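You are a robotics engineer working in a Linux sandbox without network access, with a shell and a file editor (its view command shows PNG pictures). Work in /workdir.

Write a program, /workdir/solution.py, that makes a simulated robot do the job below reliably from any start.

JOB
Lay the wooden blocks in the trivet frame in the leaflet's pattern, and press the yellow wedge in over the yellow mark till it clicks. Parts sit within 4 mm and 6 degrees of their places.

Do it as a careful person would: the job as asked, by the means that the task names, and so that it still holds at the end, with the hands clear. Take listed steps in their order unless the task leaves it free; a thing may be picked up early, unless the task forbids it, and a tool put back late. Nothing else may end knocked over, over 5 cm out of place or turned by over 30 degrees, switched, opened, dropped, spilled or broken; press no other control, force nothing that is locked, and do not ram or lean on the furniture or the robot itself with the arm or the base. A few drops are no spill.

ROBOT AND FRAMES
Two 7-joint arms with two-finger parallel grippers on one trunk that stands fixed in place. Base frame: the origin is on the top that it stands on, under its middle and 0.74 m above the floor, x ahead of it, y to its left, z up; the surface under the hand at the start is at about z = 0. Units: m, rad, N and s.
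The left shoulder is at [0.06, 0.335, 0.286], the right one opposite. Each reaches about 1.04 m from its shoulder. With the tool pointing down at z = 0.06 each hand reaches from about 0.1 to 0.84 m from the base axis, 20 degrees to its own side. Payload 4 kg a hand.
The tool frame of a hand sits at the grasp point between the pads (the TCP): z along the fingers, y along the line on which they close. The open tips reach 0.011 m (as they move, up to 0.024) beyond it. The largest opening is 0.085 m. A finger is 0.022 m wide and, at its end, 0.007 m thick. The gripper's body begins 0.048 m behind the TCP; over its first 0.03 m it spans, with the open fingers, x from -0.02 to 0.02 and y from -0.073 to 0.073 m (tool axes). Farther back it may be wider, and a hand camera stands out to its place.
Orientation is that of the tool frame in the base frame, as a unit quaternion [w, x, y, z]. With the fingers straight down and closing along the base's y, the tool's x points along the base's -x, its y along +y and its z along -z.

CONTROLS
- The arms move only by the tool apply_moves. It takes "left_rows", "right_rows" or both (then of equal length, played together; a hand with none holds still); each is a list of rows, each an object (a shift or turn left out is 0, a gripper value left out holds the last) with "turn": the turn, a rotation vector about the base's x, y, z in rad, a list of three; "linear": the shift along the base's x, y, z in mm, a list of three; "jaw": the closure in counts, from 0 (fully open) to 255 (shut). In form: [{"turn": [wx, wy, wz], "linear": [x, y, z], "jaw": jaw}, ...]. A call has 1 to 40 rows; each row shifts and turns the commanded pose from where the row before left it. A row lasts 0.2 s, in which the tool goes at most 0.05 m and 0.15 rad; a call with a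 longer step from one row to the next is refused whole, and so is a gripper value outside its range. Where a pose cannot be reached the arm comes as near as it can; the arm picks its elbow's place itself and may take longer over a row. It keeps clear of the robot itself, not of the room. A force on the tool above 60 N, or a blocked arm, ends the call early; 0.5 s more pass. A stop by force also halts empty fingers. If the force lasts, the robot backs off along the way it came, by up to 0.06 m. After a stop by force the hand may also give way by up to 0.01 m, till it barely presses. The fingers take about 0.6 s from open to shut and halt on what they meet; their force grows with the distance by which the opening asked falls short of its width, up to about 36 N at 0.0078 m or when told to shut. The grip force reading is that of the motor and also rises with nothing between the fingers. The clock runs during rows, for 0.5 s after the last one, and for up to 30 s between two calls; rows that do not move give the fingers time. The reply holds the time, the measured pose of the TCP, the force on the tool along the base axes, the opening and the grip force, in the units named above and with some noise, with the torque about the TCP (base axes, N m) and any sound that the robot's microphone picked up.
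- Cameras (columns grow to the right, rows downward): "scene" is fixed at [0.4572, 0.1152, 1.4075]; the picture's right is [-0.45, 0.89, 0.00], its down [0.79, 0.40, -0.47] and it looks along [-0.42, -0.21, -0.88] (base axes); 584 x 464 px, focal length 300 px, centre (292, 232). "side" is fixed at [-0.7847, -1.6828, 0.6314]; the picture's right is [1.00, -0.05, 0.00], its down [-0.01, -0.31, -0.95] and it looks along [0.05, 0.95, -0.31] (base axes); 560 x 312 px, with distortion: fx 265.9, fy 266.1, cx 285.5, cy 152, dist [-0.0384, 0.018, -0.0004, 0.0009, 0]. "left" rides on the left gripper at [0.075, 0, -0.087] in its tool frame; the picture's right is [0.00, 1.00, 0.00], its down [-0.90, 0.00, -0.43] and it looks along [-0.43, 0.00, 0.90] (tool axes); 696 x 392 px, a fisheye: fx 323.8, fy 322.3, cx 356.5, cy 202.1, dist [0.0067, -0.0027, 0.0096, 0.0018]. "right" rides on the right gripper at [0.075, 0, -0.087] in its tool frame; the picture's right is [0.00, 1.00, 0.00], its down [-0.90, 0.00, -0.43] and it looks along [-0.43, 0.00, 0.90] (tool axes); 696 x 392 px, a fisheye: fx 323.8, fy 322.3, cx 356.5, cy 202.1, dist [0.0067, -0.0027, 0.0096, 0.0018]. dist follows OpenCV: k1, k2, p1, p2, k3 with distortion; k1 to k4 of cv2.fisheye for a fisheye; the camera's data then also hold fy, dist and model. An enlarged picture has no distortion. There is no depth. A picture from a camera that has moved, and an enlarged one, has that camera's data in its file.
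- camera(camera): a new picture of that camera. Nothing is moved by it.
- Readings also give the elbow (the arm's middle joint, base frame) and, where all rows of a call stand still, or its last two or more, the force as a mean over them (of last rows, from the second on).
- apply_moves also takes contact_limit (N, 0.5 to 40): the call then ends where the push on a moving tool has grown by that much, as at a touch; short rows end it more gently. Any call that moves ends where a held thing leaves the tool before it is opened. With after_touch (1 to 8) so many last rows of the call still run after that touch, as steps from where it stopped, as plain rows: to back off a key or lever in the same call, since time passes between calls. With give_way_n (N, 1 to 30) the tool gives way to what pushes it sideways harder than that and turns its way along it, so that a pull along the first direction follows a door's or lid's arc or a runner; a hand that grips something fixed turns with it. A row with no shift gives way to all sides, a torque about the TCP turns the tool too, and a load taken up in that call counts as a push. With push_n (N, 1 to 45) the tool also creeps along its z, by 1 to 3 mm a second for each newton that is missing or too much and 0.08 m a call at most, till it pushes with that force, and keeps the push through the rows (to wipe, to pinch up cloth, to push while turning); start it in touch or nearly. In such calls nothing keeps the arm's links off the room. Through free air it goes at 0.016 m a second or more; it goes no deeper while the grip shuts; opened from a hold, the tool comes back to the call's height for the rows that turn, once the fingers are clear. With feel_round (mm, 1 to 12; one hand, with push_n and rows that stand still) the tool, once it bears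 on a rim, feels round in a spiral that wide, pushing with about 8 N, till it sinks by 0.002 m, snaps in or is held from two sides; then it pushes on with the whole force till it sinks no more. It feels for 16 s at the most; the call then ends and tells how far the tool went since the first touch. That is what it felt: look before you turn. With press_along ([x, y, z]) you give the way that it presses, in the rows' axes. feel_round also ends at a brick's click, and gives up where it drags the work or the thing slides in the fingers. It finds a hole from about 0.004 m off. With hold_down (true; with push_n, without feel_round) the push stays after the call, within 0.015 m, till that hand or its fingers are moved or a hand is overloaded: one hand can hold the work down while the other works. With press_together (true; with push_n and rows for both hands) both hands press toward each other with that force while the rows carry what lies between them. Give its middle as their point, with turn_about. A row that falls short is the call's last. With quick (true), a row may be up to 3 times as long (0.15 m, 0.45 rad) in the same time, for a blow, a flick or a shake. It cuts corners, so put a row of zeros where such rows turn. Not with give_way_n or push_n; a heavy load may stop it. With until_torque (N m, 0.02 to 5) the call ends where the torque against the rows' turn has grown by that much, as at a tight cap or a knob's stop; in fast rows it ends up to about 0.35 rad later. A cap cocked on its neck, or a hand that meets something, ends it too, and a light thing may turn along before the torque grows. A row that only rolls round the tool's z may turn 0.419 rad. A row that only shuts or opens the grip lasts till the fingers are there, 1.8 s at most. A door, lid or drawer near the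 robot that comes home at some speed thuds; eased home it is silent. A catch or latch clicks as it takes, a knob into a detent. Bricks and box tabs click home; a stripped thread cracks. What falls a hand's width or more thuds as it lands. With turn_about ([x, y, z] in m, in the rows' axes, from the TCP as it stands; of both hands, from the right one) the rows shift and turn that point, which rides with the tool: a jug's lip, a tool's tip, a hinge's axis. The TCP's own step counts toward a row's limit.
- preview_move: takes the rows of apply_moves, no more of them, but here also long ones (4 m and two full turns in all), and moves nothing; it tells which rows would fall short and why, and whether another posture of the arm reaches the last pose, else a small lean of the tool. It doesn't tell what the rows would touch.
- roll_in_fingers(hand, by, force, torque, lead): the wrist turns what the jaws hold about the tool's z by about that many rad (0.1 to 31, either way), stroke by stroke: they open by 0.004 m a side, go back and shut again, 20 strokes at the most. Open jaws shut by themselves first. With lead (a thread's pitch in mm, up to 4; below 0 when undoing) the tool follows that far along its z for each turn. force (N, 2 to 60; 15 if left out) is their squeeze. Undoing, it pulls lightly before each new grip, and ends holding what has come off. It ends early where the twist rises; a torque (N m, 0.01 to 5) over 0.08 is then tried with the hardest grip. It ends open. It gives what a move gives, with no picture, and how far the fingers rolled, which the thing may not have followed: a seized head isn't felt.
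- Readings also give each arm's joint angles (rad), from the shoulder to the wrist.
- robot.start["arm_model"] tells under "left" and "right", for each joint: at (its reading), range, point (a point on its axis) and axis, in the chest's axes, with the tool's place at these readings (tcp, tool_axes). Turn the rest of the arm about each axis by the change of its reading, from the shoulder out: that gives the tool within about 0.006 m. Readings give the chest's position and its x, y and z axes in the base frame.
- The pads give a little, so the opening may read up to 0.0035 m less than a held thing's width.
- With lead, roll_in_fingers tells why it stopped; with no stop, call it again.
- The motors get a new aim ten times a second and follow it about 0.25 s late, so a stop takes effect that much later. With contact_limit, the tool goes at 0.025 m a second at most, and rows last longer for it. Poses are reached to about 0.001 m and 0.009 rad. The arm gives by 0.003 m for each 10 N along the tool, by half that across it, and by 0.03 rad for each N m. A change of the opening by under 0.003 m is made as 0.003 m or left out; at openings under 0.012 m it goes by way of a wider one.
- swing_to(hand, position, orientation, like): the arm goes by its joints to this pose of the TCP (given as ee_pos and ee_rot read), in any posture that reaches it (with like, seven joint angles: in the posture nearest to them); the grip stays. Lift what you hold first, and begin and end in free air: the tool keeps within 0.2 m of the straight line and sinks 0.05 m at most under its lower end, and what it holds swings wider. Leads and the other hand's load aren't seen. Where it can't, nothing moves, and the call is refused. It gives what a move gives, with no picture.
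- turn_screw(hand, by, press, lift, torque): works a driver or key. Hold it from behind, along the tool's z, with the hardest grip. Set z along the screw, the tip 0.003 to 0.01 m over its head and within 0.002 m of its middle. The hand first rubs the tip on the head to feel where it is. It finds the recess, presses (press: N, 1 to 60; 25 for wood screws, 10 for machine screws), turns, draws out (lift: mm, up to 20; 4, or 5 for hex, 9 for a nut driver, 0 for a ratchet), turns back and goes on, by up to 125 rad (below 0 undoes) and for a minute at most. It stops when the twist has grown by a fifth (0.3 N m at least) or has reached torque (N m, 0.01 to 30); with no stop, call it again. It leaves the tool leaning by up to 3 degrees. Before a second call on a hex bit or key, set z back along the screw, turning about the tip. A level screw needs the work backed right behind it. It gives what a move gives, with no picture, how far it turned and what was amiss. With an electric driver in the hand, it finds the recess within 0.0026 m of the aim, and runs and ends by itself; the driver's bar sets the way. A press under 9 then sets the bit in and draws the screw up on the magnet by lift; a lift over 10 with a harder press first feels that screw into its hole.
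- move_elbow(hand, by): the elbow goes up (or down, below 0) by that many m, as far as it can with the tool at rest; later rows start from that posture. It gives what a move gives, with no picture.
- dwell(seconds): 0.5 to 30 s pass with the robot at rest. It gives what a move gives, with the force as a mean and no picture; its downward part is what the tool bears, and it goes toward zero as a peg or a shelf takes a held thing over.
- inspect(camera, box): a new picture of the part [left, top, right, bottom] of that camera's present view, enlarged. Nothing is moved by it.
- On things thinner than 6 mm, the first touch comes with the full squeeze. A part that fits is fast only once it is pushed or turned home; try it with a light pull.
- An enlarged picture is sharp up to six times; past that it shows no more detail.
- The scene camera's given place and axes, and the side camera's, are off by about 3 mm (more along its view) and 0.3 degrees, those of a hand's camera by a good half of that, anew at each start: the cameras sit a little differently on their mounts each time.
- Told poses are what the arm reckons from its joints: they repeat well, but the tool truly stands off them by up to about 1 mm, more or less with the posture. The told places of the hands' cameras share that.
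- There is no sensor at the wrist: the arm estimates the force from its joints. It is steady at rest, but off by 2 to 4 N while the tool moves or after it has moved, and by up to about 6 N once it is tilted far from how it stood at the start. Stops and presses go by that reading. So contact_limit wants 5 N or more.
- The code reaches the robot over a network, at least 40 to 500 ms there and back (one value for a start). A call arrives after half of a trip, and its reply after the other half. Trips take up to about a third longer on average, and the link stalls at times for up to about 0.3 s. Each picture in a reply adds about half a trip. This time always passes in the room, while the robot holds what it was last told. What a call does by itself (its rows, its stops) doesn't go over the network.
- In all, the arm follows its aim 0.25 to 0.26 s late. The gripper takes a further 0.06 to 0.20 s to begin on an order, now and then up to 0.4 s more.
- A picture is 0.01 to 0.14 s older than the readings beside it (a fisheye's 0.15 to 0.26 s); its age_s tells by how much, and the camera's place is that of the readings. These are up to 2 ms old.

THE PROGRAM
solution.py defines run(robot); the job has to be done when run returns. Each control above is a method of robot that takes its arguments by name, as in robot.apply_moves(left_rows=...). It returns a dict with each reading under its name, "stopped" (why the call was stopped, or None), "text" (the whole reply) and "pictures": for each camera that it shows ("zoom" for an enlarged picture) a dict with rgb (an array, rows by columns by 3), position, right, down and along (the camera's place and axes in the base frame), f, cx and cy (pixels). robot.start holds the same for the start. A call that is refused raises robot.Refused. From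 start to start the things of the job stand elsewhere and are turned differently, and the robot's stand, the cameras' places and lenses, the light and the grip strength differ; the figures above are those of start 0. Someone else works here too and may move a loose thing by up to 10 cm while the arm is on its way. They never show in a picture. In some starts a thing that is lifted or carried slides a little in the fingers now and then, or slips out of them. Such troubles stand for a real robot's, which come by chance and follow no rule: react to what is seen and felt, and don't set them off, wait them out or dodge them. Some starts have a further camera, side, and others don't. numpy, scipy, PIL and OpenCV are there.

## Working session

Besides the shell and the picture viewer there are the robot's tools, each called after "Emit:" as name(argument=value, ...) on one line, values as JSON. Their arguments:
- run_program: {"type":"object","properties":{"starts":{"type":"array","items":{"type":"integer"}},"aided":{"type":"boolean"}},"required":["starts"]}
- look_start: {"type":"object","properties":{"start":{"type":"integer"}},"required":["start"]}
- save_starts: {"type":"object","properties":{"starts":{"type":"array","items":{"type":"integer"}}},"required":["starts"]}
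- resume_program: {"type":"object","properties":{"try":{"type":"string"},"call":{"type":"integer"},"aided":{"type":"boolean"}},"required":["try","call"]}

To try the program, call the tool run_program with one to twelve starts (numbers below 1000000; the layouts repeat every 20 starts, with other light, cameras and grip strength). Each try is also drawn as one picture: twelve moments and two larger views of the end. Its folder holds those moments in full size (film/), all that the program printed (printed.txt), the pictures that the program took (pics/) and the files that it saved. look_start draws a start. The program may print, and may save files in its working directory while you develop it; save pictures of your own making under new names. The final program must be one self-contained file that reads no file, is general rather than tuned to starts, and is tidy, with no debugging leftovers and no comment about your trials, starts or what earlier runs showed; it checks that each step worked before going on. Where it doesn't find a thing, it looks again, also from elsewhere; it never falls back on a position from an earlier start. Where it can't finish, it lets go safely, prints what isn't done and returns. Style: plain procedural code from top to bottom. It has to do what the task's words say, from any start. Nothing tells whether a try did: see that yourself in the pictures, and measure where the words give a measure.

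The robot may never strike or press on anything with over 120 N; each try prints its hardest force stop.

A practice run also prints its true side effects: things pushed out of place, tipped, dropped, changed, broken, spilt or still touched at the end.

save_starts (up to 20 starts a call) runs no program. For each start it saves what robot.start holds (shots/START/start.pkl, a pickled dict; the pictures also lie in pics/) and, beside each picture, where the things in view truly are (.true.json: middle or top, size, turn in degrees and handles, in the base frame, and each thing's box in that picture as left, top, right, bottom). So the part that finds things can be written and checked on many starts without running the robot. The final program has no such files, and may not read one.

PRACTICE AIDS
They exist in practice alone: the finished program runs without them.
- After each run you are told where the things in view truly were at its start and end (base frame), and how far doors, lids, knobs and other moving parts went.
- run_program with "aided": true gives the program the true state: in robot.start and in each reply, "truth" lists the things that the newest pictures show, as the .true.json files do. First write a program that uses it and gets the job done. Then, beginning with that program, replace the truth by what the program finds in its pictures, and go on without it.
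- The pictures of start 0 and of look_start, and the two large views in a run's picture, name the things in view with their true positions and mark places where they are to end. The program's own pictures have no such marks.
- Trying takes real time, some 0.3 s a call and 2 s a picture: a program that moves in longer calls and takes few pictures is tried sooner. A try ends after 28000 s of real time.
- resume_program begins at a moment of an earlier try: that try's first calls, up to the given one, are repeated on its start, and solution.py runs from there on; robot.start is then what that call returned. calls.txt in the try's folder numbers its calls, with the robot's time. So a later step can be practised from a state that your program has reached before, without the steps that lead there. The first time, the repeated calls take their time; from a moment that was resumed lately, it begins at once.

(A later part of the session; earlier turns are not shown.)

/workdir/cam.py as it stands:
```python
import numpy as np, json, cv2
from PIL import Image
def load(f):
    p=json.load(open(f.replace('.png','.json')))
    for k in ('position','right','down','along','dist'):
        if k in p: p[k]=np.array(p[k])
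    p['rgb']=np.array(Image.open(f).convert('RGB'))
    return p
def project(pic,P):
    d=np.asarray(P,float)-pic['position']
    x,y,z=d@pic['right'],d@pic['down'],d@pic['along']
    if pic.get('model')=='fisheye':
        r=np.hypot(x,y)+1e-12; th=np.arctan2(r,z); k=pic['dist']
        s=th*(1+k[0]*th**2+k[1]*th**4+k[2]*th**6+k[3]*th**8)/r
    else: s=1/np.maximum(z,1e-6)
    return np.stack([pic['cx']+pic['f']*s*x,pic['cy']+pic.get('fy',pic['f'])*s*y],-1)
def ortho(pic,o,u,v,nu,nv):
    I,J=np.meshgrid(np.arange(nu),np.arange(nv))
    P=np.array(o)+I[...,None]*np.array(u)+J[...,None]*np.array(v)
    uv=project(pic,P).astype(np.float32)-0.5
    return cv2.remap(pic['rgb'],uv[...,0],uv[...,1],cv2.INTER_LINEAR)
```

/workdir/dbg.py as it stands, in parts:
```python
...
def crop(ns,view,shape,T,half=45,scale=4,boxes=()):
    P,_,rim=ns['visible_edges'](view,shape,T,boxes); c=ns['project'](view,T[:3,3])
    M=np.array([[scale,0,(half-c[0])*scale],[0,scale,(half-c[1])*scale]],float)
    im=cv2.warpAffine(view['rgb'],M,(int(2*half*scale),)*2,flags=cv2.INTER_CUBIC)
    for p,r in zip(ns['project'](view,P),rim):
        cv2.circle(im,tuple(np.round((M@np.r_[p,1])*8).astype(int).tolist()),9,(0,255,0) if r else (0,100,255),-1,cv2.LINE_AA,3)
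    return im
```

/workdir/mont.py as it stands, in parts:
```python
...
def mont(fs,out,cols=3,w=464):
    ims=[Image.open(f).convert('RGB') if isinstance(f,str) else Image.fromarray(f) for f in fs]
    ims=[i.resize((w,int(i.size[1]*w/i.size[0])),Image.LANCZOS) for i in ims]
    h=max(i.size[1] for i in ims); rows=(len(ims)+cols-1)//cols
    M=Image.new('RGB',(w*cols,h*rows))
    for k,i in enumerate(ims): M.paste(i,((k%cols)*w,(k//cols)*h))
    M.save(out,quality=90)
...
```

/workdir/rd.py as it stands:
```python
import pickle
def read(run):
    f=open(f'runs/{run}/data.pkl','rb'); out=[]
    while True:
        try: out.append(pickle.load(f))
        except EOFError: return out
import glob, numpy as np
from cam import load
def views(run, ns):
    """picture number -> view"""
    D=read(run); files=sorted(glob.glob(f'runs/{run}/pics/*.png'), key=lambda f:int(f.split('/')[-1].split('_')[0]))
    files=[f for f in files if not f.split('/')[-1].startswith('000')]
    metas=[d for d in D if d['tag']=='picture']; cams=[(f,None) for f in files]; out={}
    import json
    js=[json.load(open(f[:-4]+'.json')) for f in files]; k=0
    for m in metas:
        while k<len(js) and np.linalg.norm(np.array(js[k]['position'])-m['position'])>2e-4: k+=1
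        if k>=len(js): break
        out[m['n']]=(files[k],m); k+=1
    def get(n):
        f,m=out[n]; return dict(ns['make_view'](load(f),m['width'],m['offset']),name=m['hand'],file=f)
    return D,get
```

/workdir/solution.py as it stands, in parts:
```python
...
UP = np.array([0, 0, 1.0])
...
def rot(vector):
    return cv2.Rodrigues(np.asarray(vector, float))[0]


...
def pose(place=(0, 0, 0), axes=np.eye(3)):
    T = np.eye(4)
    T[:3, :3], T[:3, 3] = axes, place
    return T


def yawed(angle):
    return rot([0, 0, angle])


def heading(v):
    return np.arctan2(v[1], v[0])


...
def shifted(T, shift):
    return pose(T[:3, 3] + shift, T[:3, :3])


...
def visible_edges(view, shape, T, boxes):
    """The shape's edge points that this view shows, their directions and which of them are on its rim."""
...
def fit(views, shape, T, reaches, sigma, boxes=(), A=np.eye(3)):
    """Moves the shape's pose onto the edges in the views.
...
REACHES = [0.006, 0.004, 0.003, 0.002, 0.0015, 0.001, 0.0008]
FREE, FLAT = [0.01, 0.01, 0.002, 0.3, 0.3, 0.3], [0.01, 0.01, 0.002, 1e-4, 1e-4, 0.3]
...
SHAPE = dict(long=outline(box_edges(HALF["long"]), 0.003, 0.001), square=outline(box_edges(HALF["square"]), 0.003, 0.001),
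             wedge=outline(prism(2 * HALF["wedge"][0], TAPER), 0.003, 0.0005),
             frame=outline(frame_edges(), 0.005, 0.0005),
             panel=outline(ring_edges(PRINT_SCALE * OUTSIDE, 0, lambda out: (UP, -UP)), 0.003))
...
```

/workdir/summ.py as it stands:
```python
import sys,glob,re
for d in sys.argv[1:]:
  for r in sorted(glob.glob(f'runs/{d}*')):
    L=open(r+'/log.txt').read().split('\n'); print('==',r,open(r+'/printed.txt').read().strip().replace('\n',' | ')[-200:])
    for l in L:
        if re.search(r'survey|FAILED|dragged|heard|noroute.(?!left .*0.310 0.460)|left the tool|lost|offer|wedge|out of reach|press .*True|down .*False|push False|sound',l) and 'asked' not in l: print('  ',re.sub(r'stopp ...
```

```bash
cd /workdir; python summ.py 018_start45 018_start43 018_start59 018_start53 018_start56 | cut -c1-140
```

```text
== runs/018_start45 Not finished: the cherry square could not be put in its place. Still to be laid: cherry square, maple long, cherry long,
   81 p10 noroute left [0.360 0.330 0.440] [0.370 0.500 0.200]
   110 p19 survey 16 15 [0.285 -0.130 0.018]
   131 p21 FAILED step
   162 p28 survey 7 15 [0.285 -0.130 0.019]
   237 p34 lost right 0
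   237 p34 FAILED step
   264 p41 survey 7 14 [0.285 -0.130 0.018]
   409 p55 lost left 0
   409 p55 FAILED step
   469 p62 noroute left [0.360 0.330 0.440] [0.370 0.500 0.200]
   500 p71 survey 16 11 [0.285 -0.130 0.018]
   622 p80 down 9.18 False [-0.8 -5.7 10.2]
   622 p80 lost right 0
   622 p80 FAILED step
   650 p87 survey 7 11 [0.285 -0.130 0.018]
   781 p99 push False [2.9 -0.5 2.1] 0
   885 p111 down 8.47 False [0.9 -8.1 9.8]
   885 p111 lost right 0
   885 p111 FAILED step
   948 p118 noroute left [0.360 0.330 0.440] [0.370 0.500 0.200]
   978 p127 survey 16 7 [0.285 -0.130 0.018]
   1061 p131 reply right  9 (right hand): the held thing left the tool; 
   1061 p131 FAILED step
   1061 p131 lost right 0
   1089 p138 survey 7 6 [0.285 -0.130 0.017]
   1130 p141 down 9.34 False [-0.9 -7.6 10.8]
   1130 p141 lost right 0
   1130 p141 FAILED step
   1160 p148 survey 7 6 [0.285 -0.130 0.017]
   1593 p184 reply right  3 (right hand): the held thing left the tool; 
   1593 p184 lost right 0
   1593 p184 FAILED step
   1621 p191 survey 7 5 [0.285 -0.130 0.018]
== runs/018_start43 Not finished: the cherry square could not be put in its place. Still to be laid: cherry square, maple long, cherry long,
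   111 p21 survey 18 15 [0.286 0.070 0.020]
   212 p32 down 5.81 False [-1.3 -7.9 9.0]
   212 p32 lost right 0
   212 p32 FAILED step
   241 p40 survey 8 13 [0.286 0.070 0.019]
   297 p44 FAILED step
   326 p52 survey 8 12 [0.285 0.070 0.019]
   491 p70 reply left  7 (left hand): the held thing left the tool; 
   491 p70 lost left 0
   491 p70 FAILED step
   517 p78 survey 8 9 [0.286 0.070 0.019]
   624 p88 lost left 0
   624 p88 FAILED step
   708 p106 survey 18 8 [0.286 0.070 0.020]
   1087 p148 reply right  4 (right hand): the held thing left the tool; 
   1087 p148 lost right 0
   1088 p148 FAILED step
   1175 p166 survey 18 5 [0.286 0.070 0.020]
== runs/018_start59 Not finished: the maple long could not be put in its place. Still to be laid: maple long, cherry long, walnut long, yell
   76 p11 noroute left [0.360 0.330 0.440] [0.370 0.500 0.200]
   102 p20 survey 17 15 [0.285 -0.079 0.019]
   240 p35 down 9.05 False [0.2 -7.1 4.8]
   240 p35 lost right 0
   240 p35 FAILED step
   268 p43 survey 8 12 [0.284 -0.079 0.018]
   325 p47 lost right 0
   325 p47 FAILED step
   385 p55 noroute left [0.360 0.330 0.440] [0.370 0.500 0.200]
   410 p64 survey 17 11 [0.285 -0.079 0.018]
   461 p67 down 10.9 False [-0.1 -7.1 9.7]
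   461 p67 lost right 0
   461 p67 FAILED step
   492 p75 survey 8 11 [0.284 -0.079 0.018]
   560 p80 down 8.75 False [-0.2 -8.4 9.8]
   560 p80 lost right 0
   560 p80 FAILED step
   587 p88 survey 8 10 [0.284 -0.079 0.018]
   766 p109 down 9.14 False [-1.0 -8.3 9.6]
   766 p109 lost right 0
   766 p109 FAILED step
   828 p117 noroute left [0.360 0.330 0.440] [0.370 0.500 0.200]
   854 p126 survey 17 6 [0.284 -0.079 0.018]
   910 p128 dragged [-0.013 -0.022 0.000] 0
   910 p128 FAILED step
   971 p136 noroute left [0.360 0.330 0.440] [0.370 0.500 0.200]
   998 p145 survey 17 6 [0.285 -0.079 0.018]
   1046 p147 lost right 0
   1046 p147 FAILED step
   1107 p155 noroute left [0.360 0.330 0.440] [0.370 0.500 0.200]
   1134 p164 survey 17 6 [0.284 -0.079 0.018]
   1258 p174 lost left 0
   1258 p174 FAILED step
   1284 p182 survey 8 4 [0.284 -0.079 0.018]
== runs/018_start53 Not finished: the maple long could not be put in its place. Still to be laid: maple long, cherry long, walnut long, yell
   58 p11 survey 8 15 [0.265 -0.073 0.018]
   266 p29 FAILED step
   300 p37 survey 8 11 [0.264 -0.074 0.018]
   460 p52 down 10.4 False [-0.2 -7.4 4.7]
   460 p52 lost left 0
   460 p52 FAILED step
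   492 p60 survey 8 9 [0.264 -0.074 0.018]
   731 p83 lost left 0
   731 p83 FAILED step
   760 p91 survey 8 4 [0.264 -0.074 0.018]
   800 p94 down 8.86 False [-2.0 -8.7 16.8]
   800 p94 lost left 0
   800 p94 FAILED step
   829 p102 survey 8 4 [0.265 -0.073 0.018]
== runs/018_start56 square could not be put in its place. Still to be laid: maple square, cherry square, walnut long, maple long, cherry squ
   117 p21 survey 18 15 [0.286 -0.030 0.020]
   166 p23 lost right 0
   166 p23 FAILED step
   259 p41 survey 18 15 [0.286 -0.030 0.021]
   308 p43 lost right 0
   308 p43 FAILED step
   406 p61 survey 18 15 [0.286 -0.030 0.021]
   644 p84 lost right 0
   644 p84 FAILED step
   743 p102 survey 18 11 [0.285 -0.030 0.020]
```

```bash
cd /workdir; grep -B8 -A4 "out of reach" runs/016_start35/log.txt | cut -c1-200; grep -l "meet" runs/*/texts.txt runs/*/log.txt 2>/dev/null; grep -h "meet" runs/01[78]*/texts.txt | cut -c1-400 | head
```

```text
839 p129 slot 0.59 [0.144 0.301 0.235] [0.500 -1.000] 0
839 p129 state 10 838.80
839 p129 plan left square cherry 3.85 False [-0.295 0.019 -0.955]
847 p131 examine square cherry left [0.250 0.310 0.020] [0.000 -0.000 1.000] 0.846 [-1.3 1.1 -1.0]
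847 p131 plan right square cherry 1.94 True [0.000 -0.000 -1.000]
859 p133 examine square cherry right [0.250 0.311 0.021] [0.000 0.000 1.000] 0.846 [-0.041 0.412 0.850]
859 p133 plan left square cherry 4.27 False [-0.295 0.023 -0.955]
859 p133 noroute right [0.250 0.310 0.098] [0.360 -0.330 0.440]
866 p133 reply right None ['right hand out of reach, approached as far as the arm can: row 3 (row 3: the arm would meet the other arm; short by 0.009 m and 0.0 rad)']
866 p133 noroute right [0.251 0.309 0.170] [0.360 -0.330 0.440]
877 p135 examine square cherry left [0.250 0.310 0.021] [-0.000 0.000 1.000] 0.826 [0.434 -0.599 -0.410]
882 p135 grip 0.03 [-0.1 -1.1 0.1]
888 p136 held 0.909 [-0.1 -0.1 3.1] [0.003 0.562 -0.020]
runs/016_start35/texts.txt
runs/016_start35/log.txt
```

```bash
cd /workdir; tail -30 runs/018_start45/log.txt | cut -c1-160; echo; grep -A30 "1175 p166" runs/018_start43/log.txt | cut -c1-160;  echo; grep -A22 "743 p102" runs/018_start56/log.txt | cut -c1-160
```

```text
1654 p193 grip 0.0296 [-0.040 0.449 -0.130]
1667 p194 slid 0.00349 [-0.963 -0.047 0.707] 1.13
1667 p194 held 0.954 [-0.546 -0.054 0.219] [0.0 1.2 -0.0]
1672 p194 reply right stopped in row 5 (right hand): the force on the tool changed by as much as was asked; the  []
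1674 p194 aside [0.400 -0.040 0.020]
1675 p194 state 10 1675.00
1675 p194 plan right square cherry 3.02 False [0.001 0.003 -1.000]
1680 p196 examine square cherry right [0.400 -0.039 0.020] [0.000 -0.000 1.000] 0.857 [0.135 0.485 0.300]
1680 p196 colour [0.743 0.321 -0.563] [8.6 1.3 6.9]
1687 p196 grip 0.0296 [-0.320 -0.314 -0.634]
1703 p197 slid 0.00634 [-0.985 -0.073 0.721] 0.651
1703 p197 held 0.944 [-0.576 -0.076 0.237] [0.001 0.725 -0.012]
1709 p197 aside [0.400 -0.040 0.019]
1711 p197 state 10 1710.80
1711 p197 plan right square cherry 3.02 False [0.002 -0.004 -1.000]
1716 p199 examine square cherry right [0.400 -0.040 0.020] [0.000 -0.000 1.000] 0.865 [0.2 0.5 1.1]
1716 p199 colour [0.727 0.320 -0.546] [8.3 1.4 6.7]
1723 p199 grip 0.03 [-0.022 -0.291 -0.411]
1742 p200 slid 0.00534 [-0.803 -0.079 0.714] 1.3
1742 p200 held 0.949 [-0.409 -0.087 0.236] [0.0 1.4 -0.0]
1748 p200 aside [0.400 -0.040 0.019]
1749 p200 state 10 1749.30
1749 p200 plan right square cherry 3.02 False [0.000 -0.004 -1.000]
1755 p202 examine square cherry right [0.400 -0.039 0.021] [0.000 -0.000 1.000] 0.858 [0.1 1.0 2.0]
1755 p202 colour [0.737 0.318 -0.543] [8.5 1.3 6.9]
1762 p202 grip 0.0296 [-0.627 0.029 -0.234]
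1775 p203 slid 0.0252 [-0.872 -0.047 0.928] 0.967
1775 p203 held 0.921 [-0.470 -0.048 0.427] [0.0 1.1 -0.0]
1780 p203 reply right stopped in row 5 (right hand): the force on the tool changed by as much as was asked; the  []
1782 p203 aside [0.400 -0.040 0.021]

1175 p166 survey 18 5 [0.286 0.070 0.020]
1175 p166 state 10 1174.60
1175 p166 plan right square cherry 5.53 False [0.018 0.030 -0.999]
1199 p168 examine square cherry right [0.419 0.122 0.023] [0.034 0.999 0.014] 0.724 [-2.5 -0.7 -2.3]
1199 p168 colour [0.643 0.236 -0.491] [7.4 1.4 5.3]
1206 p168 grip 0.022 [0.600 0.502 0.046]
1210 p169 slid -0.0345 [0.463 -0.162 -0.576] -1.04
1210 p169 held 0.824 [-0.076 -0.055 -0.002] [-0.002 -0.635 -0.003]
1215 p169 aside [0.421 0.120 0.023]
1217 p169 state 10 1216.80
1217 p169 plan right square cherry 5.52 False [0.003 -0.007 -1.000]
1221 p171 examine square cherry right [0.421 0.120 0.023] [0.035 0.999 0.019] 0.723 [0.068 -0.103 -0.525]
1221 p171 colour [0.608 0.231 -0.517] [7.0 1.5 4.8]
1228 p171 grip 0.022 [0.676 0.813 0.069]
1233 p172 slid -0.034 [0.726 -0.008 -0.579] -1.03
1233 p172 held 0.804 [0.025 -0.020 0.011] [0.014 0.802 0.004]
1238 p172 aside [0.421 0.121 0.023]
1240 p172 state 10 1239.80
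1240 p172 plan right square cherry 5.52 False [0.008 -0.004 -1.000]
1245 p174 examine square cherry right [0.420 0.120 0.022] [0.037 0.999 0.018] 0.747 [-0.1 -1.3 -1.2]
1245 p174 colour [0.611 0.230 -0.446] [7.0 1.6 4.9]
1252 p174 grip 0.022 [-0.0 0.6 1.1]
1257 p175 slid -0.0209 [0.733 -0.056 -0.635] -0.92
1257 p175 held 0.795 [0.066 -0.050 -0.104] [0.042 0.696 -0.004]
1262 p175 aside [0.421 0.121 0.023]
1264 p175 state 10 1263.90
1264 p175 plan right square cherry 5.48 False [-0.001 -0.003 -1.000]
1269 p177 examine square cherry right [0.422 0.122 0.023] [0.029 0.999 0.019] 0.693 [0.769 0.833 0.234]
1269 p177 colour [0.618 0.231 -0.492] [7.1 1.5 5.0]
1277 p177 grip 0.022 [0.335 0.834 0.525]
1281 p178 slid -0.0262 [-1.3 -0.2 2.8] -0.107
1281 p178 held 0.792 [-0.019 -0.059 0.197] [0.002 -0.605 -0.002]
1287 p178 aside [0.420 0.120 0.024]

743 p102 survey 18 11 [0.285 -0.030 0.020]
743 p102 state 4 742.90
743 p102 plan right long cherry 3.61 False [-0.000 -0.000 -1.000]
778 p104 examine long cherry right [0.280 0.001 0.030] [0.000 -0.000 1.000] 0.821 [-0.198 0.847 0.874]
778 p104 colour [0.629 0.239 -0.310] [7.1 1.9 5.3]
785 p104 grip 0.0297 [-0.789 -0.858 -0.290]
790 p105 slid 0.114 [-1.0 -0.0 2.7] -0.911
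790 p105 held 0.912 [-1.0 -0.0 2.7] [0.028 -0.911 -0.105]
796 p105 aside [0.400 -0.101 0.020]
798 p105 state 4 798.00
798 p105 plan right long cherry 0.174 True [0.001 -0.007 -1.000]
805 p107 examine long cherry right [0.399 -0.101 0.021] [-0.000 -0.000 1.000] 0.753 [-0.352 -0.003 0.925]
805 p107 colour [0.884 0.440 -0.919] [10.8 0.2 9.4]
813 p107 grip 0.0596 [-0.450 -0.467 0.022]
818 p108 slid 0.0104 [0.996 -0.024 -0.751] 0.668
818 p108 held 0.862 [0.752 -0.013 -0.436] [-0.010 0.674 -0.043]
818 p108 frame 0.821 [-0.7 -1.7 -0.1] [-0.040 -0.036 0.074]
823 p108 down 10 True [0.680 -0.044 -0.255]
830 p108 push True [0.449 -0.446 -0.471] 0
833 p109 frame 0.762 [0.148 -0.113 0.306] [-0.024 -0.082 0.096]
833 p109 slot 0.455 [0.896 0.491 -0.764] [0.991 0.517] 1
833 p109 state 5 833.30
833 p109 plan right long walnut 3.72 False [-0.278 0.099 -0.955]
841 p111 examine long walnut right [0.234 -0.228 0.020] [0.000 0.000 1.000] 0.893 [-0.584 -0.097 -0.268]
841 p111 colour [0.3 0.2 -1.0] [5.1 3.5 0.6]
```

```bash
cd /workdir; grep -H "dragged" runs/01[5678]_start*/log.txt | cut -c1-130; python summ.py 018_start40 018_start77 018_start41 018_start49| cut -c1-130
```

```text
runs/017_start23/log.txt:451 p59 dragged [0.000 0.025 0.000] 0.55
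runs/017_start23/log.txt:503 p67 dragged [0.000 0.025 0.000] 0.55
runs/017_start23/log.txt:556 p75 dragged [0.000 0.025 0.000] 0.55
runs/017_start23/log.txt:614 p83 dragged [0.000 0.025 0.000] 0.55
runs/018_start49/log.txt:1220 p158 dragged [-0.022 0.012 0.000] 0
runs/018_start49/log.txt:1292 p168 dragged [-0.022 0.012 0.000] 0
runs/018_start59/log.txt:910 p128 dragged [-0.013 -0.022 0.000] 0
== runs/018_start40 Not finished: the yellow wedge could not be put in its place. Still to be laid: yellow wedge. | filled 14 pict
   50 p11 survey 8 15 [0.265 -0.023 0.017]
   187 p25 reply right  10 (right hand): the held thing left the tool; 
   187 p25 lost right 0
   187 p25 FAILED step
   218 p33 survey 8 12 [0.265 -0.023 0.018]
   289 p40 down 10.6 False [-0.6 -7.3 9.2]
   289 p40 lost right 0
   289 p40 FAILED step
   321 p48 survey 8 11 [0.265 -0.023 0.018]
   405 p55 reply right  4 (right hand): the held thing left the tool; 
   405 p55 FAILED step
   405 p55 lost right 0.0487
   437 p63 survey 8 10 [0.265 -0.023 0.018]
   591 p79 down 9.76 False [-0.6 -7.5 4.0]
   591 p79 lost left 0
   591 p79 FAILED step
   622 p87 survey 8 8 [0.265 -0.023 0.017]
   847 p108 lost left 0
   847 p108 FAILED step
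   875 p116 survey 8 4 [0.265 -0.023 0.018]
   920 p119 reply left  4 (left hand): the held thing left the tool; 
   920 p119 lost left 0
   922 p119 reply left  3 (left hand): the held thing left the tool; 
   922 p119 FAILED step
   952 p127 survey 8 4 [0.264 -0.024 0.018]
   1109 p143 plan left wedge yellow 0.771 True [0.078 0.036 -0.996]
   1115 p145 examine wedge yellow left [0.429 -0.097 0.018] [-0.000 -1.000 -0.000] 0.791 [-1.0 0.2 4.3]
   1138 p146 offer 0.926 [0.6 -3.3 -1.3] [0.4 -2.1 1.4]
   1155 p146 FORCED drop wedge yellow 0.045 10 20
   1162 p146 lost right 0
   1162 p146 FAILED step
   1194 p154 survey 8 1 [0.265 -0.023 0.017]
   1194 p154 plan right wedge yellow 0.93 True [0.000 -0.000 -1.000]
   1212 p156 examine wedge yellow right [0.400 -0.044 0.012] [0.000 -0.000 1.000] 0.814 [0.8 -3.0 1.8]
   1423 p162 FAILED step
   1574 p186 survey 24 0 [0.267 -0.023 0.017]
   1718 p191 FAILED step
   1862 p215 survey 24 0 [0.266 -0.022 0.018]
   2062 p220 FAILED step
   2208 p244 survey 24 0 [0.267 -0.022 0.018]
   2354 p249 FAILED step
   2508 p273 survey 24 0 [0.267 -0.021 0.017]
   2682 p278 FAILED step
   2823 p302 survey 24 0 [0.268 -0.021 0.017]
   3018 p307 FAILED step
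   3157 p331 survey 24 0 [0.269 -0.020 0.017]
   3330 p336 FAILED step
   3471 p360 survey 24 0 [0.269 -0.020 0.017]
   3647 p365 FAILED step
   3790 p389 survey 24 0 [0.270 -0.019 0.017]
   3958 p394 FAILED step
   4099 p418 survey 24 0 [0.270 -0.019 0.017]
   4247 p423 FAILED step
   4389 p447 survey 24 0 [0.270 -0.018 0.017]
   4606 p452 FAILED step
   4743 p476 survey 24 0 [0.271 -0.018 0.017]
   4968 p481 FAILED step
   5115 p505 survey 24 0 [0.272 -0.017 0.017]
== runs/018_start77 filled 15 pictures 240
   100 p21 survey 18 15 [0.236 0.022 0.019]
   213 p32 down 9.76 False [-1.0 -7.8 9.1]
   213 p32 lost right 0
   213 p32 FAILED step
   297 p50 survey 18 13 [0.236 0.022 0.020]
   353 p52 FAILED step
   383 p60 survey 8 13 [0.237 0.022 0.021]
   482 p69 lost right 0
   484 p69 FAILED step
   512 p77 survey 8 12 [0.236 0.022 0.019]
   577 p83 push False [-0.7 -1.5 1.5] 0
   868 p111 lost left 0
   868 p111 FAILED step
   955 p129 survey 18 7 [0.236 0.022 0.020]
   1012 p132 down 6.26 False [-0.6 -8.0 8.3]
   1012 p132 lost left 0
   1012 p132 FAILED step
   1037 p140 survey 8 7 [0.236 0.022 0.019]
   1186 p154 lost left 0
   1186 p154 FAILED step
   1274 p172 survey 18 5 [0.236 0.022 0.019]
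   1398 p182 lost left 0
   1398 p182 FAILED step
   1480 p200 survey 18 3 [0.236 0.019 0.019]
   1533 p202 lost left 0
   1533 p202 FAILED step
   1619 p220 survey 18 3 [0.236 0.022 0.019]
   1759 p232 plan right wedge yellow 1.08 True [-0.010 0.004 -1.000]
   1766 p234 examine wedge yellow right [0.335 -0.034 0.017] [0.000 1.000 -0.000] 0.614 [-1.1 2.6 -4.1]
   1796 p235 offer 0.932 [0.7 -2.0 0.1] [0.1 -1.4 1.6]
   1876 p240 reply left None ['heard: snap']
   1876 p240 press -2.49 [-0.2, 2.7, 15.2] True
== runs/018_start41 filled 15 pictures 165
   48 p11 survey 8 15 [0.267 -0.014 0.016]
   311 p38 down 10.3 False [0.1 -7.6 8.9]
   311 p38 lost right 0
   311 p38 FAILED step
   401 p56 survey 18 10 [0.267 -0.014 0.017]
   459 p61 lost right 0
   462 p61 FAILED step
   491 p69 survey 8 9 [0.267 -0.014 0.016]
   631 p83 down 10 False [0.2 -7.4 9.4]
   631 p83 lost right 0
   631 p83 FAILED step
   662 p91 survey 8 7 [0.267 -0.014 0.016]
   732 p97 down 10.3 False [-0.1 -8.5 8.9]
   732 p97 lost right 0
   732 p97 FAILED step
   761 p105 survey 8 6 [0.265 -0.015 0.017]
   888 p116 lost left 0
   888 p116 FAILED step
   918 p124 survey 8 4 [0.266 -0.015 0.017]
   969 p126 lost left 0
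   969 p126 FAILED step
   997 p134 survey 8 4 [0.267 -0.013 0.016]
   1050 p137 down 9.63 False [-0.0 -1.3 9.8]
   1052 p137 FAILED step
   1052 p137 lost left 0
   1084 p145 survey 8 4 [0.267 -0.013 0.016]
   1238 p160 plan right wedge yellow 0.608 True [0.135 -0.153 -0.979]
   1257 p162 examine wedge yellow right [0.453 0.018 0.017] [0.003 0.992 0.126] 0.71 [-2.2 -0.8 2.7]
   1285 p163 offer 0.883 [-0.8 -2.0 1.2] [-0.590 -0.895 0.753]
   1327 p165 reply left None ['heard: snap']
   1327 p165 press -0.891 [-1.9, 2.6, 17.9] True
== runs/018_start49 filled 15 pictures 253
   106 p21 survey 18 15 [0.266 0.030 0.016]
   131 p23 FAILED step
   162 p31 survey 8 15 [0.267 0.030 0.016]
   346 p49 lost right 0
   346 p49 FAILED step
   377 p57 survey 8 12 [0.266 0.030 0.017]
   443 p63 lost left 0
   443 p63 FAILED step
   470 p71 survey 8 11 [0.266 0.031 0.016]
   503 p73 lost left 0.0645
   506 p73 FAILED step
   539 p81 survey 8 11 [0.266 0.030 0.016]
   624 p87 down 9.3 False [0.5 -7.7 10.6]
   624 p87 lost right 0
   624 p87 FAILED step
   658 p95 survey 8 11 [0.267 0.031 0.016]
   715 p100 FAILED step
   742 p108 survey 8 11 [0.266 0.030 0.016]
   769 p108 push False [4.3 -0.4 -0.9] 0
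   1146 p148 down 9.9 False [0.1 -6.7 4.0]
   1146 p148 lost left 0
   1146 p148 FAILED step
   1175 p156 survey 8 5 [0.266 0.031 0.016]
   1220 p158 dragged [-0.022 0.012 0.000] 0
   1220 p158 FAILED step
   1247 p166 survey 8 5 [0.266 0.031 0.016]
   1292 p168 dragged [-0.022 0.012 0.000] 0
   1292 p168 FAILED step
   1318 p176 survey 8 5 [0.266 0.031 0.016]
   1353 p177 push False [-0.4 -1.0 0.3] 0
   1505 p194 plan right wedge yellow 0.448 True [0.000 -0.000 -1.000]
   1513 p196 examine wedge yellow right [0.442 0.039 0.017] [0.000 -1.000 -0.000] 0.774 [-0.548 -0.476 -0.350]
   1533 p197 offer 0.937 [-0.5 -1.1 0.1] [0.251 0.623 -0.621]
   1549 p197 FORCED drop wedge yellow 0.045 12 21
   1554 p197 lost left 0
   1554 p197 FAILED step
   1656 p215 survey 18 1 [0.266 0.030 0.016]
   1656 p215 plan left wedge yellow 0.735 True [0.000 0.000 -1.000]
   1697 p217 examine wedge yellow left [0.192 0.021 0.050] [0.000 -0.000 1.000] 0.915 [-0.5 -1.9 1.9]
   1710 p218 FORCED drop wedge yellow 0.015 0 7
   1715 p218 down 2.27 False [-0.992 -0.192 0.792]
   1715 p218 lost left 0
   1715 p218 FAILED step
   1742 p226 survey 8 1 [0.268 0.029 0.009]
   1742 p226 plan left wedge yellow 0.456 True [-0.335 -0.475 -0.814]
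   1782 p228 examine wedge yellow left [0.184 0.027 0.065] [-0.172 0.321 0.931] 0.676 [1.4 -8.0 10.0]
   1790 p228 lost left 0
   1793 p228 FAILED step
   1940 p252 survey 24 0 [0.266 0.028 0.018]
   1988 p253 reply left None ['heard: snap']
   1988 p253 press -2.51 [0.6, 2.7, 19.8] True
```

```bash
cd /workdir; awk '$1>=1100 && $1<=1720' runs/018_start40/log.txt | cut -c1-170; grep -c "heard" runs/018_start40/texts.txt;  grep -n "heard" runs/018_start40/texts.txt | cut -c1-200 | head; ls runs/018_start40
```

```text
1102 p142 frame 0.861 [0.262 0.374 0.282] [-0.010 0.051 0.093]
1102 p142 slot 0.528 [0.3 0.2 -1.1] [0.0 -2.0] 0
1106 p142 push True [0.0 -0.8 1.6] 0
1109 p143 frame 0.807 [-0.389 -0.286 0.171] [-0.035 0.036 -0.072]
1109 p143 slot 0.489 [0.3 0.2 -1.2] [1.0 -2.0] 0
1109 p143 state 14 1109.20
1109 p143 plan left wedge yellow 0.771 True [0.078 0.036 -0.996]
1115 p145 examine wedge yellow left [0.429 -0.097 0.018] [-0.000 -1.000 -0.000] 0.791 [-1.0 0.2 4.3]
1123 p145 grip 0.0211 [-0.4 -1.2 0.9]
1138 p146 offer 0.926 [0.6 -3.3 -1.3] [0.4 -2.1 1.4]
1142 p146 grip 0.0137 [-0.4 0.3 -1.8]
1155 p146 state 14 1155.20
1155 p146 FORCED drop wedge yellow 0.045 10 20
1162 p146 lost right 0
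1162 p146 FAILED step
1194 p154 survey 8 1 [0.265 -0.023 0.017]
1194 p154 state 14 1193.70
1194 p154 plan right wedge yellow 0.93 True [0.000 -0.000 -1.000]
1212 p156 examine wedge yellow right [0.400 -0.044 0.012] [0.000 -0.000 1.000] 0.814 [0.8 -3.0 1.8]
1219 p156 grip 0.0132 [-0.3 0.2 1.4]
1223 p157 slid 0.0295 [-0.1 -0.1 3.0] 0.463
1223 p157 held 0.799 [0.111 -0.050 0.276] [-0.0 1.3 -0.2]
1223 p157 frame 0.822 [1.8 -0.7 -0.0] [-0.001 -0.012 0.196]
1227 p157 down 5.05 True [-0.7 -0.1 1.0]
1233 p158 frame 0.841 [0.052 -0.086 0.075] [0.012 -0.004 -0.009]
1233 p158 slot 0.904 [-0.8 2.6 -0.2] [0.890 0.792 0.079]
1237 p158 reply right stopped in row 8 (right hand): the force on the tool changed by as much as was asked; the  []
1237 p158 press 4.31 [-2.9, 0.7, 1.5] False
1239 p158 press 4.01 [-3.7, -0.4, 7.3] False
1241 p158 press 3.91 [-3.4, -2.0, 13.6] False
1243 p158 press 3.61 [-4.2, -2.0, 19.7] False
1245 p158 press 3.51 [-5.6, -3.6, 26.2] False
1247 p158 press 3.51 [-6.9, -5.1, 32.8] False
1249 p158 press 3.41 [-8.5, -6.7, 39.4] False
1259 p158 push True [0.238 -0.053 0.261] 0
1266 p158 push True [-0.050 -0.101 -0.712] 0
1271 p159 frame 0.82 [-0.022 0.003 -0.069] [-0.067 0.011 -0.068]
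1271 p159 slot 0.762 [0.1 -0.5 8.1] [1.0 -6.5 0.0]
1276 p159 press -1.01 [-1.8, -0.4, 2.6] False
1277 p159 press -1.21 [-2.9, -1.6, 10.3] False
1279 p159 press -1.31 [-4.4, -3.1, 17.1] False
1281 p159 press -1.31 [-5.3, -3.1, 23.1] False
1283 p159 press -1.41 [-6.4, -4.3, 29.7] False
1285 p159 press -1.41 [-7.6, -5.7, 36.3] False
1287 p159 press -1.51 [-8.8, -7.0, 42.9] False
1298 p159 push True [0.159 0.201 0.411] 0
1305 p159 push True [-0.269 0.122 -0.215] 0
1310 p160 frame 0.812 [0.205 0.181 -0.023] [-0.034 0.007 0.119]
1310 p160 slot 0.716 [0.1 0.4 -1.3] [-1.3 0.1 -0.1]
1315 p160 press -0.985 [-3.2, -0.9, 5.0] False
1317 p160 press -1.19 [-4.4, -2.4, 11.7] False
1319 p160 press -1.29 [-5.7, -3.8, 18.3] False
1321 p160 press -1.39 [-6.8, -5.1, 24.9] False
1323 p160 press -1.39 [-7.8, -5.0, 31.0] False
1325 p160 press -1.49 [-8.9, -6.4, 37.6] False
1334 p160 push True [0.5 1.5 -1.0] 0
1341 p160 push True [-0.4 0.2 -1.5] 0
1347 p161 frame 0.811 [0.134 0.192 0.084] [0.023 0.003 0.025]
1347 p161 slot 0.747 [0.218 0.590 0.318] [-0.433 -0.694 0.034]
1351 p161 reply right stopped in row 8 (right hand): the force on the tool changed by as much as was asked; the  []
1351 p161 press -0.861 [-2.3, 0.6, 0.6] False
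1353 p161 press -1.06 [-3.2, -0.4, 6.4] False
1355 p161 press -1.16 [-4.7, -1.8, 13.1] False
1357 p161 press -1.26 [-5.9, -3.2, 19.6] False
1359 p161 press -1.36 [-7.2, -4.7, 26.4] False
1361 p161 press -1.36 [-8.8, -6.3, 35.2] False
1363 p161 press -1.46 [-10.0, -7.8, 41.7] False
1373 p161 push True [-0.275 -0.599 -0.715] 0
1380 p161 push True [-0.3 -1.1 -1.3] 0
1386 p162 frame 0.782 [0.293 0.055 0.025] [0.028 -0.020 0.082]
1386 p162 slot 0.789 [0.2 0.5 4.8] [-0.0 -9.4 -0.1]
1390 p162 press -1.01 [-3.3, 1.0, 3.0] False
1392 p162 press -1.21 [-4.6, -0.5, 9.9] False
1394 p162 press -1.31 [-6.3, -2.2, 18.8] False
1396 p162 press -1.41 [-7.5, -3.5, 25.4] False
1398 p162 press -1.41 [-8.7, -4.9, 31.9] False
1400 p162 press -1.51 [-10.0, -6.2, 38.6] False
1402 p162 press -1.71 [-11.2, -7.5, 45.2] False
1414 p162 push True [-0.047 0.159 0.693] 0
1422 p162 push True [0.079 0.405 -0.198] 0
1423 p162 FAILED step
1574 p186 survey 24 0 [0.267 -0.023 0.017]
1574 p186 state 14 1573.90
1608 p187 frame 0.807 [0.171 0.003 0.129] [0.038 -0.000 0.075]
1608 p187 slot 0.74 [-0.1 0.3 -1.6] [-2.6 1.1 -0.1]
1615 p187 push True [-0.5 -1.2 0.1] 0
1620 p188 frame 0.794 [-0.012 -0.361 -0.044] [-0.004 -0.009 -0.114]
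1620 p188 slot 0.814 [0.844 0.804 0.864] [-4.4 -1.6 -0.1]
1628 p188 push True [-1.4 -0.9 -0.2] 0
1633 p189 frame 0.745 [-0.140 0.167 0.070] [0.019 -0.000 0.041]
1633 p189 slot 0.848 [0.7 1.1 2.0] [-4.5 -2.4 -0.1]
1641 p189 push True [-1.7 -1.3 -0.8] 0
1646 p190 frame 0.83 [0.159 0.344 0.028] [0.010 -0.008 0.031]
1646 p190 slot 0.789 [-0.095 0.815 -0.575] [-5.0 1.2 -0.3]
1652 p190 press -0.953 [-3.7, 2.5, 3.4] False
1654 p190 press -1.05 [-4.6, 1.3, 9.9] False
1656 p190 press -1.15 [-5.9, 0.0, 16.5] False
1658 p190 press -1.25 [-7.5, -1.8, 25.3] False
1660 p190 press -1.35 [-8.8, -3.2, 31.9] False
1662 p190 press -1.35 [-9.9, -4.6, 38.4] False
1672 p190 push True [-0.407 -0.343 -0.611] 0
1679 p190 push True [0.205 -0.751 -0.843] 0
1684 p191 frame 0.808 [0.057 -0.116 0.022] [0.020 -0.021 0.115]
1684 p191 slot 0.825 [0.0 0.8 4.3] [-1.3 -10.3 -0.2]
1689 p191 press -0.804 [-1.0, 0.0, 5.0] False
1691 p191 press -1 [-2.6, -0.5, 11.7] False
1693 p191 press -1.1 [-3.9, -1.8, 18.2] False
1695 p191 press -1.2 [-3.7, -3.5, 24.6] False
1697 p191 press -1.3 [-5.1, -4.8, 31.1] False
1699 p191 press -1.3 [-6.1, -6.1, 37.5] False
1709 p191 push True [1.0 -1.1 -0.8] 0
1717 p191 push True [0.0 -0.7 -1.7] 0
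1718 p191 FAILED step
0
calls.txt
data.pkl
film
film.png
log.txt
pics
printed.txt
solution.py
texts.txt
```

```bash
cd /workdir; cat t10.py; cat mont.py; ls runs/018_start40/pics | sed -n '155,165p'; python t10.py 018_start40 157 158 159 160
```

```text
from solution import *
from rd import *; from dbg import crop; from mont import mont
import sys
np.set_printoptions(precision=2,suppress=True,linewidth=150)
D,get=views(sys.argv[1],globals())
ims=[]
for a in sys.argv[2:]:
    n,tag,kind=(a.split(':')+['',''])[:3]; n=int(n); v=get(n)
    if not tag: ims.append(v['rgb']); continue
    T=[d for d in D if d['tag']==tag and d['n']==n][-1]['T']
    h=dict(frame=200,wedge=150).get(kind,85) if 'dist' in v else v['rgb'].shape[0]/2
    ims.append(crop(globals(),v,SHAPE[kind],T,h,255/h))
mont(ims,'/tmp/a.png',3,460)
import sys
from PIL import Image
def mont(fs,out,cols=3,w=464):
    ims=[Image.open(f).convert('RGB') if isinstance(f,str) else Image.fromarray(f) for f in fs]
    ims=[i.resize((w,int(i.size[1]*w/i.size[0])),Image.LANCZOS) for i in ims]
    h=max(i.size[1] for i in ims); rows=(len(ims)+cols-1)//cols
    M=Image.new('RGB',(w*cols,h*rows))
    for k,i in enumerate(ims): M.paste(i,((k%cols)*w,(k//cols)*h))
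    M.save(out,quality=90)
if __name__=='__main__': mont(sys.argv[4:],sys.argv[1],int(sys.argv[2]),int(sys.argv[3]))
1166_left.json
1166_left.png
1168_left.json
1168_left.png
1171_right.json
1171_right.png
1173_right.json
1173_right.png
1175_right.json
1175_right.png
1179_right.json
```

View /tmp/a.png

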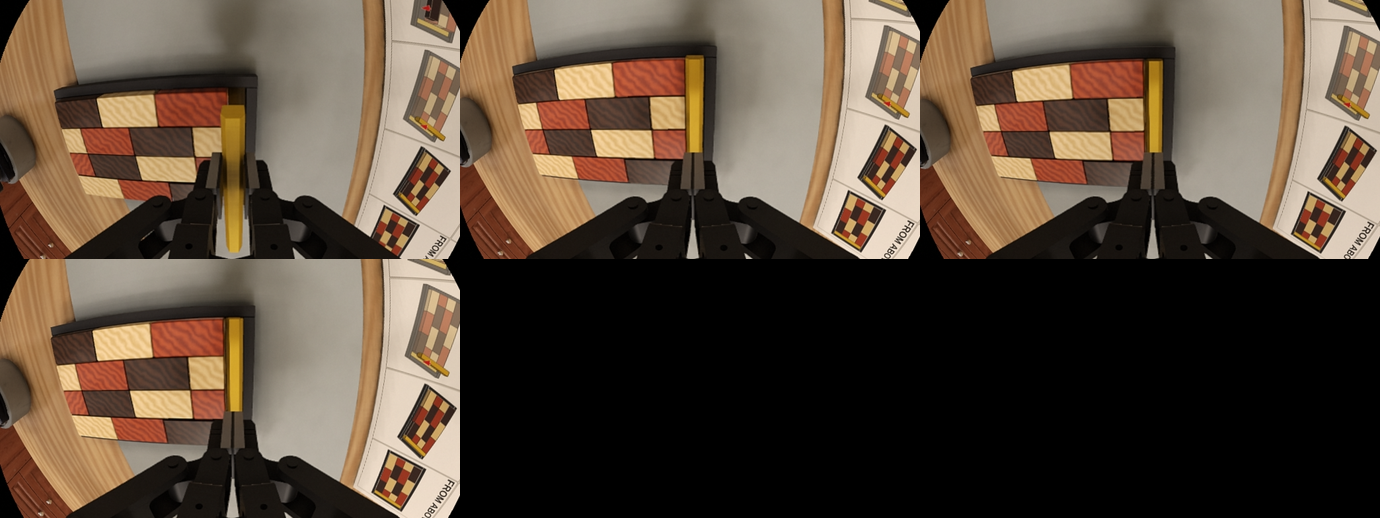

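```bash
cd /workdir; cat rd.py dbg.py; cat > t27.py <<'E'
from solution import *
from rd import *; from dbg import crop; from mont import mont
np.set_printoptions(precision=3,suppress=True,linewidth=150)
D,get=views('018_start40',globals())
E=[d for d in D if d['tag']=='examine' and d['n']==156][0]
vs=[get(155),get(156)]
ims=[]
for k in (0,2):
    for dz in (0,.004,.008):
        G=shifted(E['T'],dz*UP)@pose(axes=rot([k*np.pi/2,0,0]))
        T,q=fit(vs,SHAPE['wedge'],G,REACHES,FLAT)
        print(k,dz,T[:3,3],q,[fit([v],SHAPE['wedge'],T,REACHES[-1:],[1e-5]*6)[1] for v in vs])
    for v in vs: ims.append(crop(globals(),v,SHAPE['wedge'],T,v['rgb'].shape[0]/2,255/(v['rgb'].shape[0]/2)))
ims+=[v['rgb'] for v in vs]
mont(ims,'/tmp/a.png',3,460)
E
python t27.py
```

```text
import pickle
def read(run):
    f=open(f'runs/{run}/data.pkl','rb'); out=[]
    while True:
        try: out.append(pickle.load(f))
        except EOFError: return out
import glob, numpy as np
from cam import load
def views(run, ns):
    """picture number -> view"""
    D=read(run); files=sorted(glob.glob(f'runs/{run}/pics/*.png'), key=lambda f:int(f.split('/')[-1].split('_')[0]))
    files=[f for f in files if not f.split('/')[-1].startswith('000')]
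    metas=[d for d in D if d['tag']=='picture']; cams=[(f,None) for f in files]; out={}
    import json
    js=[json.load(open(f[:-4]+'.json')) for f in files]; k=0
    for m in metas:
        while k<len(js) and np.linalg.norm(np.array(js[k]['position'])-m['position'])>2e-4: k+=1
        if k>=len(js): break
        out[m['n']]=(files[k],m); k+=1
    def get(n):
        f,m=out[n]; return dict(ns['make_view'](load(f),m['width'],m['offset']),name=m['hand'],file=f)
    return D,get
import numpy as np, cv2
def crop(ns,view,shape,T,half=45,scale=4,boxes=()):
    P,_,rim=ns['visible_edges'](view,shape,T,boxes); c=ns['project'](view,T[:3,3])
    M=np.array([[scale,0,(half-c[0])*scale],[0,scale,(half-c[1])*scale]],float)
    im=cv2.warpAffine(view['rgb'],M,(int(2*half*scale),)*2,flags=cv2.INTER_CUBIC)
    for p,r in zip(ns['project'](view,P),rim):
        cv2.circle(im,tuple(np.round((M@np.r_[p,1])*8).astype(int).tolist()),9,(0,255,0) if r else (0,100,255),-1,cv2.LINE_AA,3)
    return im
0 0 [ 0.4   -0.044  0.012] 0.8143258867651026 [np.float64(0.7847956871383751), np.float64(0.8456749010722937)]
0 0.004 [ 0.4   -0.044  0.013] 0.8081956620336299 [np.float64(0.7789145076655116), np.float64(0.8447865522200603)]
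0 0.008 [ 0.398 -0.05   0.014] 0.7967613379119791 [np.float64(0.7690609139993174), np.float64(0.8270659324041647)]
2 0 [ 0.401 -0.042  0.021] 0.7233650090541988 [np.float64(0.67358677716767), np.float64(0.7700948683686457)]
2 0.004 [ 0.401 -0.042  0.021] 0.7254147459209561 [np.float64(0.6787206343774455), np.float64(0.7715529740105284)]
2 0.008 [ 0.401 -0.041  0.026] 0.7714626269910456 [np.float64(0.7384227036367405), np.float64(0.8136096386813455)]
```

View /tmp/a.png

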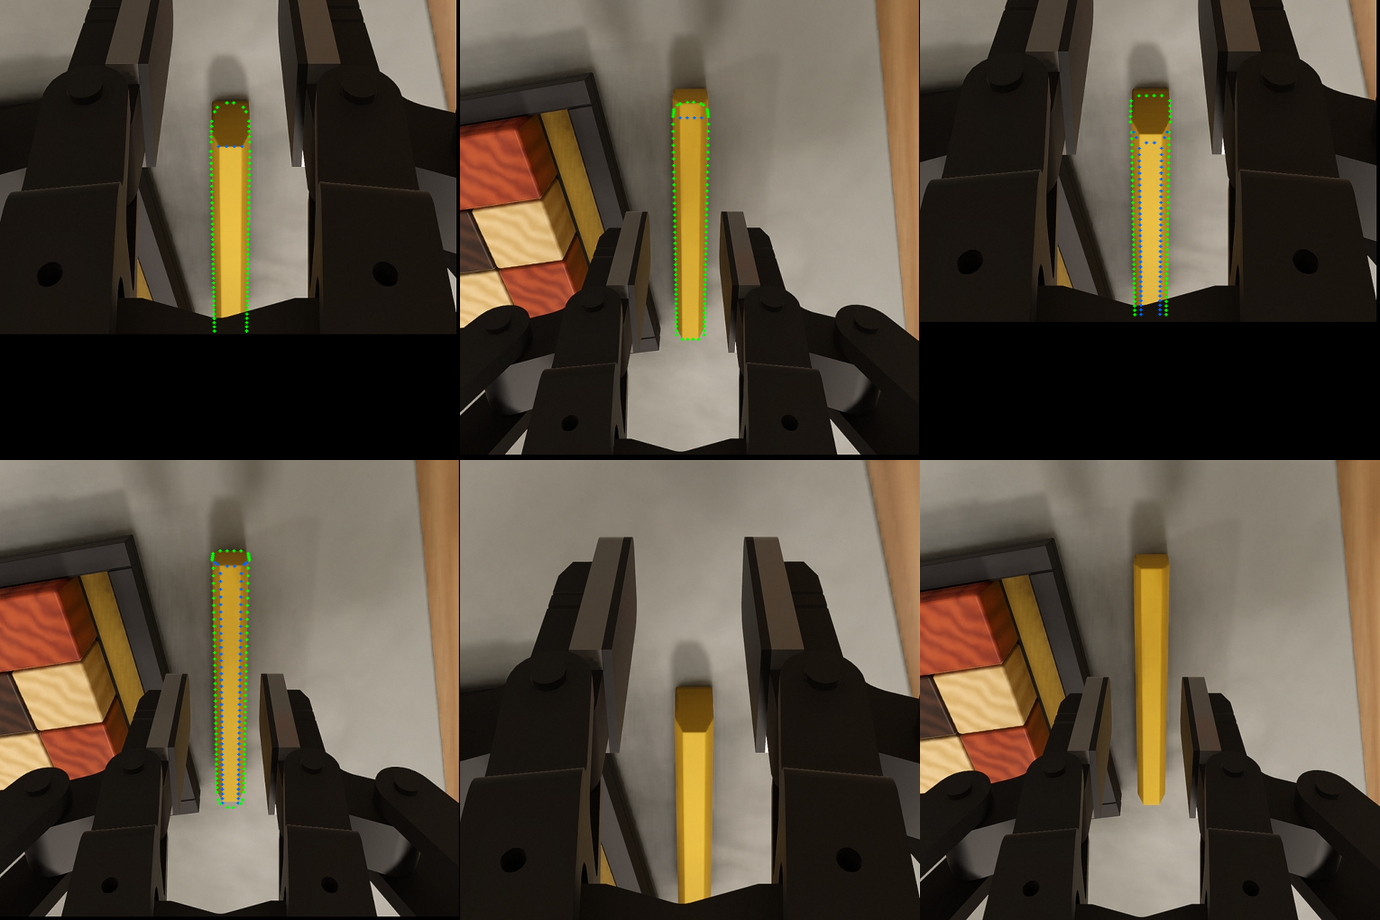

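```bash
cd /workdir; nproc; cat > t28.py <<'E'
from solution import *
from rd import *
import glob,sys,os
from multiprocessing import Pool
np.set_printoptions(precision=2,suppress=True,linewidth=190)
def one(run):
    out=[]
    L=open(f'runs/{run}/log.txt').read().split('\n')
    ns=[int(l.split()[1][1:]) for l in L if 'examine wedge' in l]
    if not ns: return out
    D,get=views(run,globals())
    for n in ns:
        try:
            E=[d for d in D if d['tag']=='examine' and d['n']==n][0]; vs=[get(n-1),get(n)]
        except Exception as e: continue
        if 'dist' in vs[0]: vs=vs[1:]
        F=[d for d in D if d['tag']=='survey'][0]['frame']
        T=E['T']; level=pose([*T[:2,3],F[2,3]+.002],yawed(heading(T[:3,0])))
        res=[]
        for k in range(4):
            G=shifted(level,-.004*UP*(k%2))@pose(axes=rot([k*np.pi/2,0,0]))
            P,q=max((fit(vs,SHAPE['wedge'],shifted(G,G[:3,0]*s),REACHES,FLAT) for s in (0,.004,-.004)),key=lambda r:r[1])
            W=[0,0]
            for v in vs:
                _,_,rim=visible_edges(v,SHAPE['wedge'],P,()); W[0]+=rim.sum(); W[1]+=.4*(~rim).sum()
            res.append('%.2f z%+3.0f w%.2f'%(q,(P-G)[2,3]*1000,(W[0]+W[1])/max(W[0],1)))
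        out.append(f'{run} {n:3d} {len(vs)} {T[2,:3].round(1)} z{T[2,3]:.3f} | '+' | '.join(res))
    return out
if __name__=='__main__':
    runs=[os.path.basename(r) for r in sorted(glob.glob('runs/01[4-8]_*')) if os.path.exists(r+'/log.txt')]
    with Pool(4) as p:
        for o in p.map(one,runs):
            for l in o: print(l)
E
python t28.py
```

```text
2multiprocessing.pool.RemoteTraceback: 
"""
Traceback (most recent call last):
  File "/workdir/t28.py", line 17, in one
    F=[d for d in D if d['tag']=='survey'][0]['frame']
      ~~~~~~~~~~~~~~~~~~~~~~~~~~~~~~~~~~~~^^^
IndexError: list index out of range
"""

The above exception was the direct cause of the following exception:

Traceback (most recent call last):
  File "/workdir/t28.py", line 32, in <module>
    for o in p.map(one,runs):
             ~~~~~^^^^^^^^^^
IndexError: list index out of range
```

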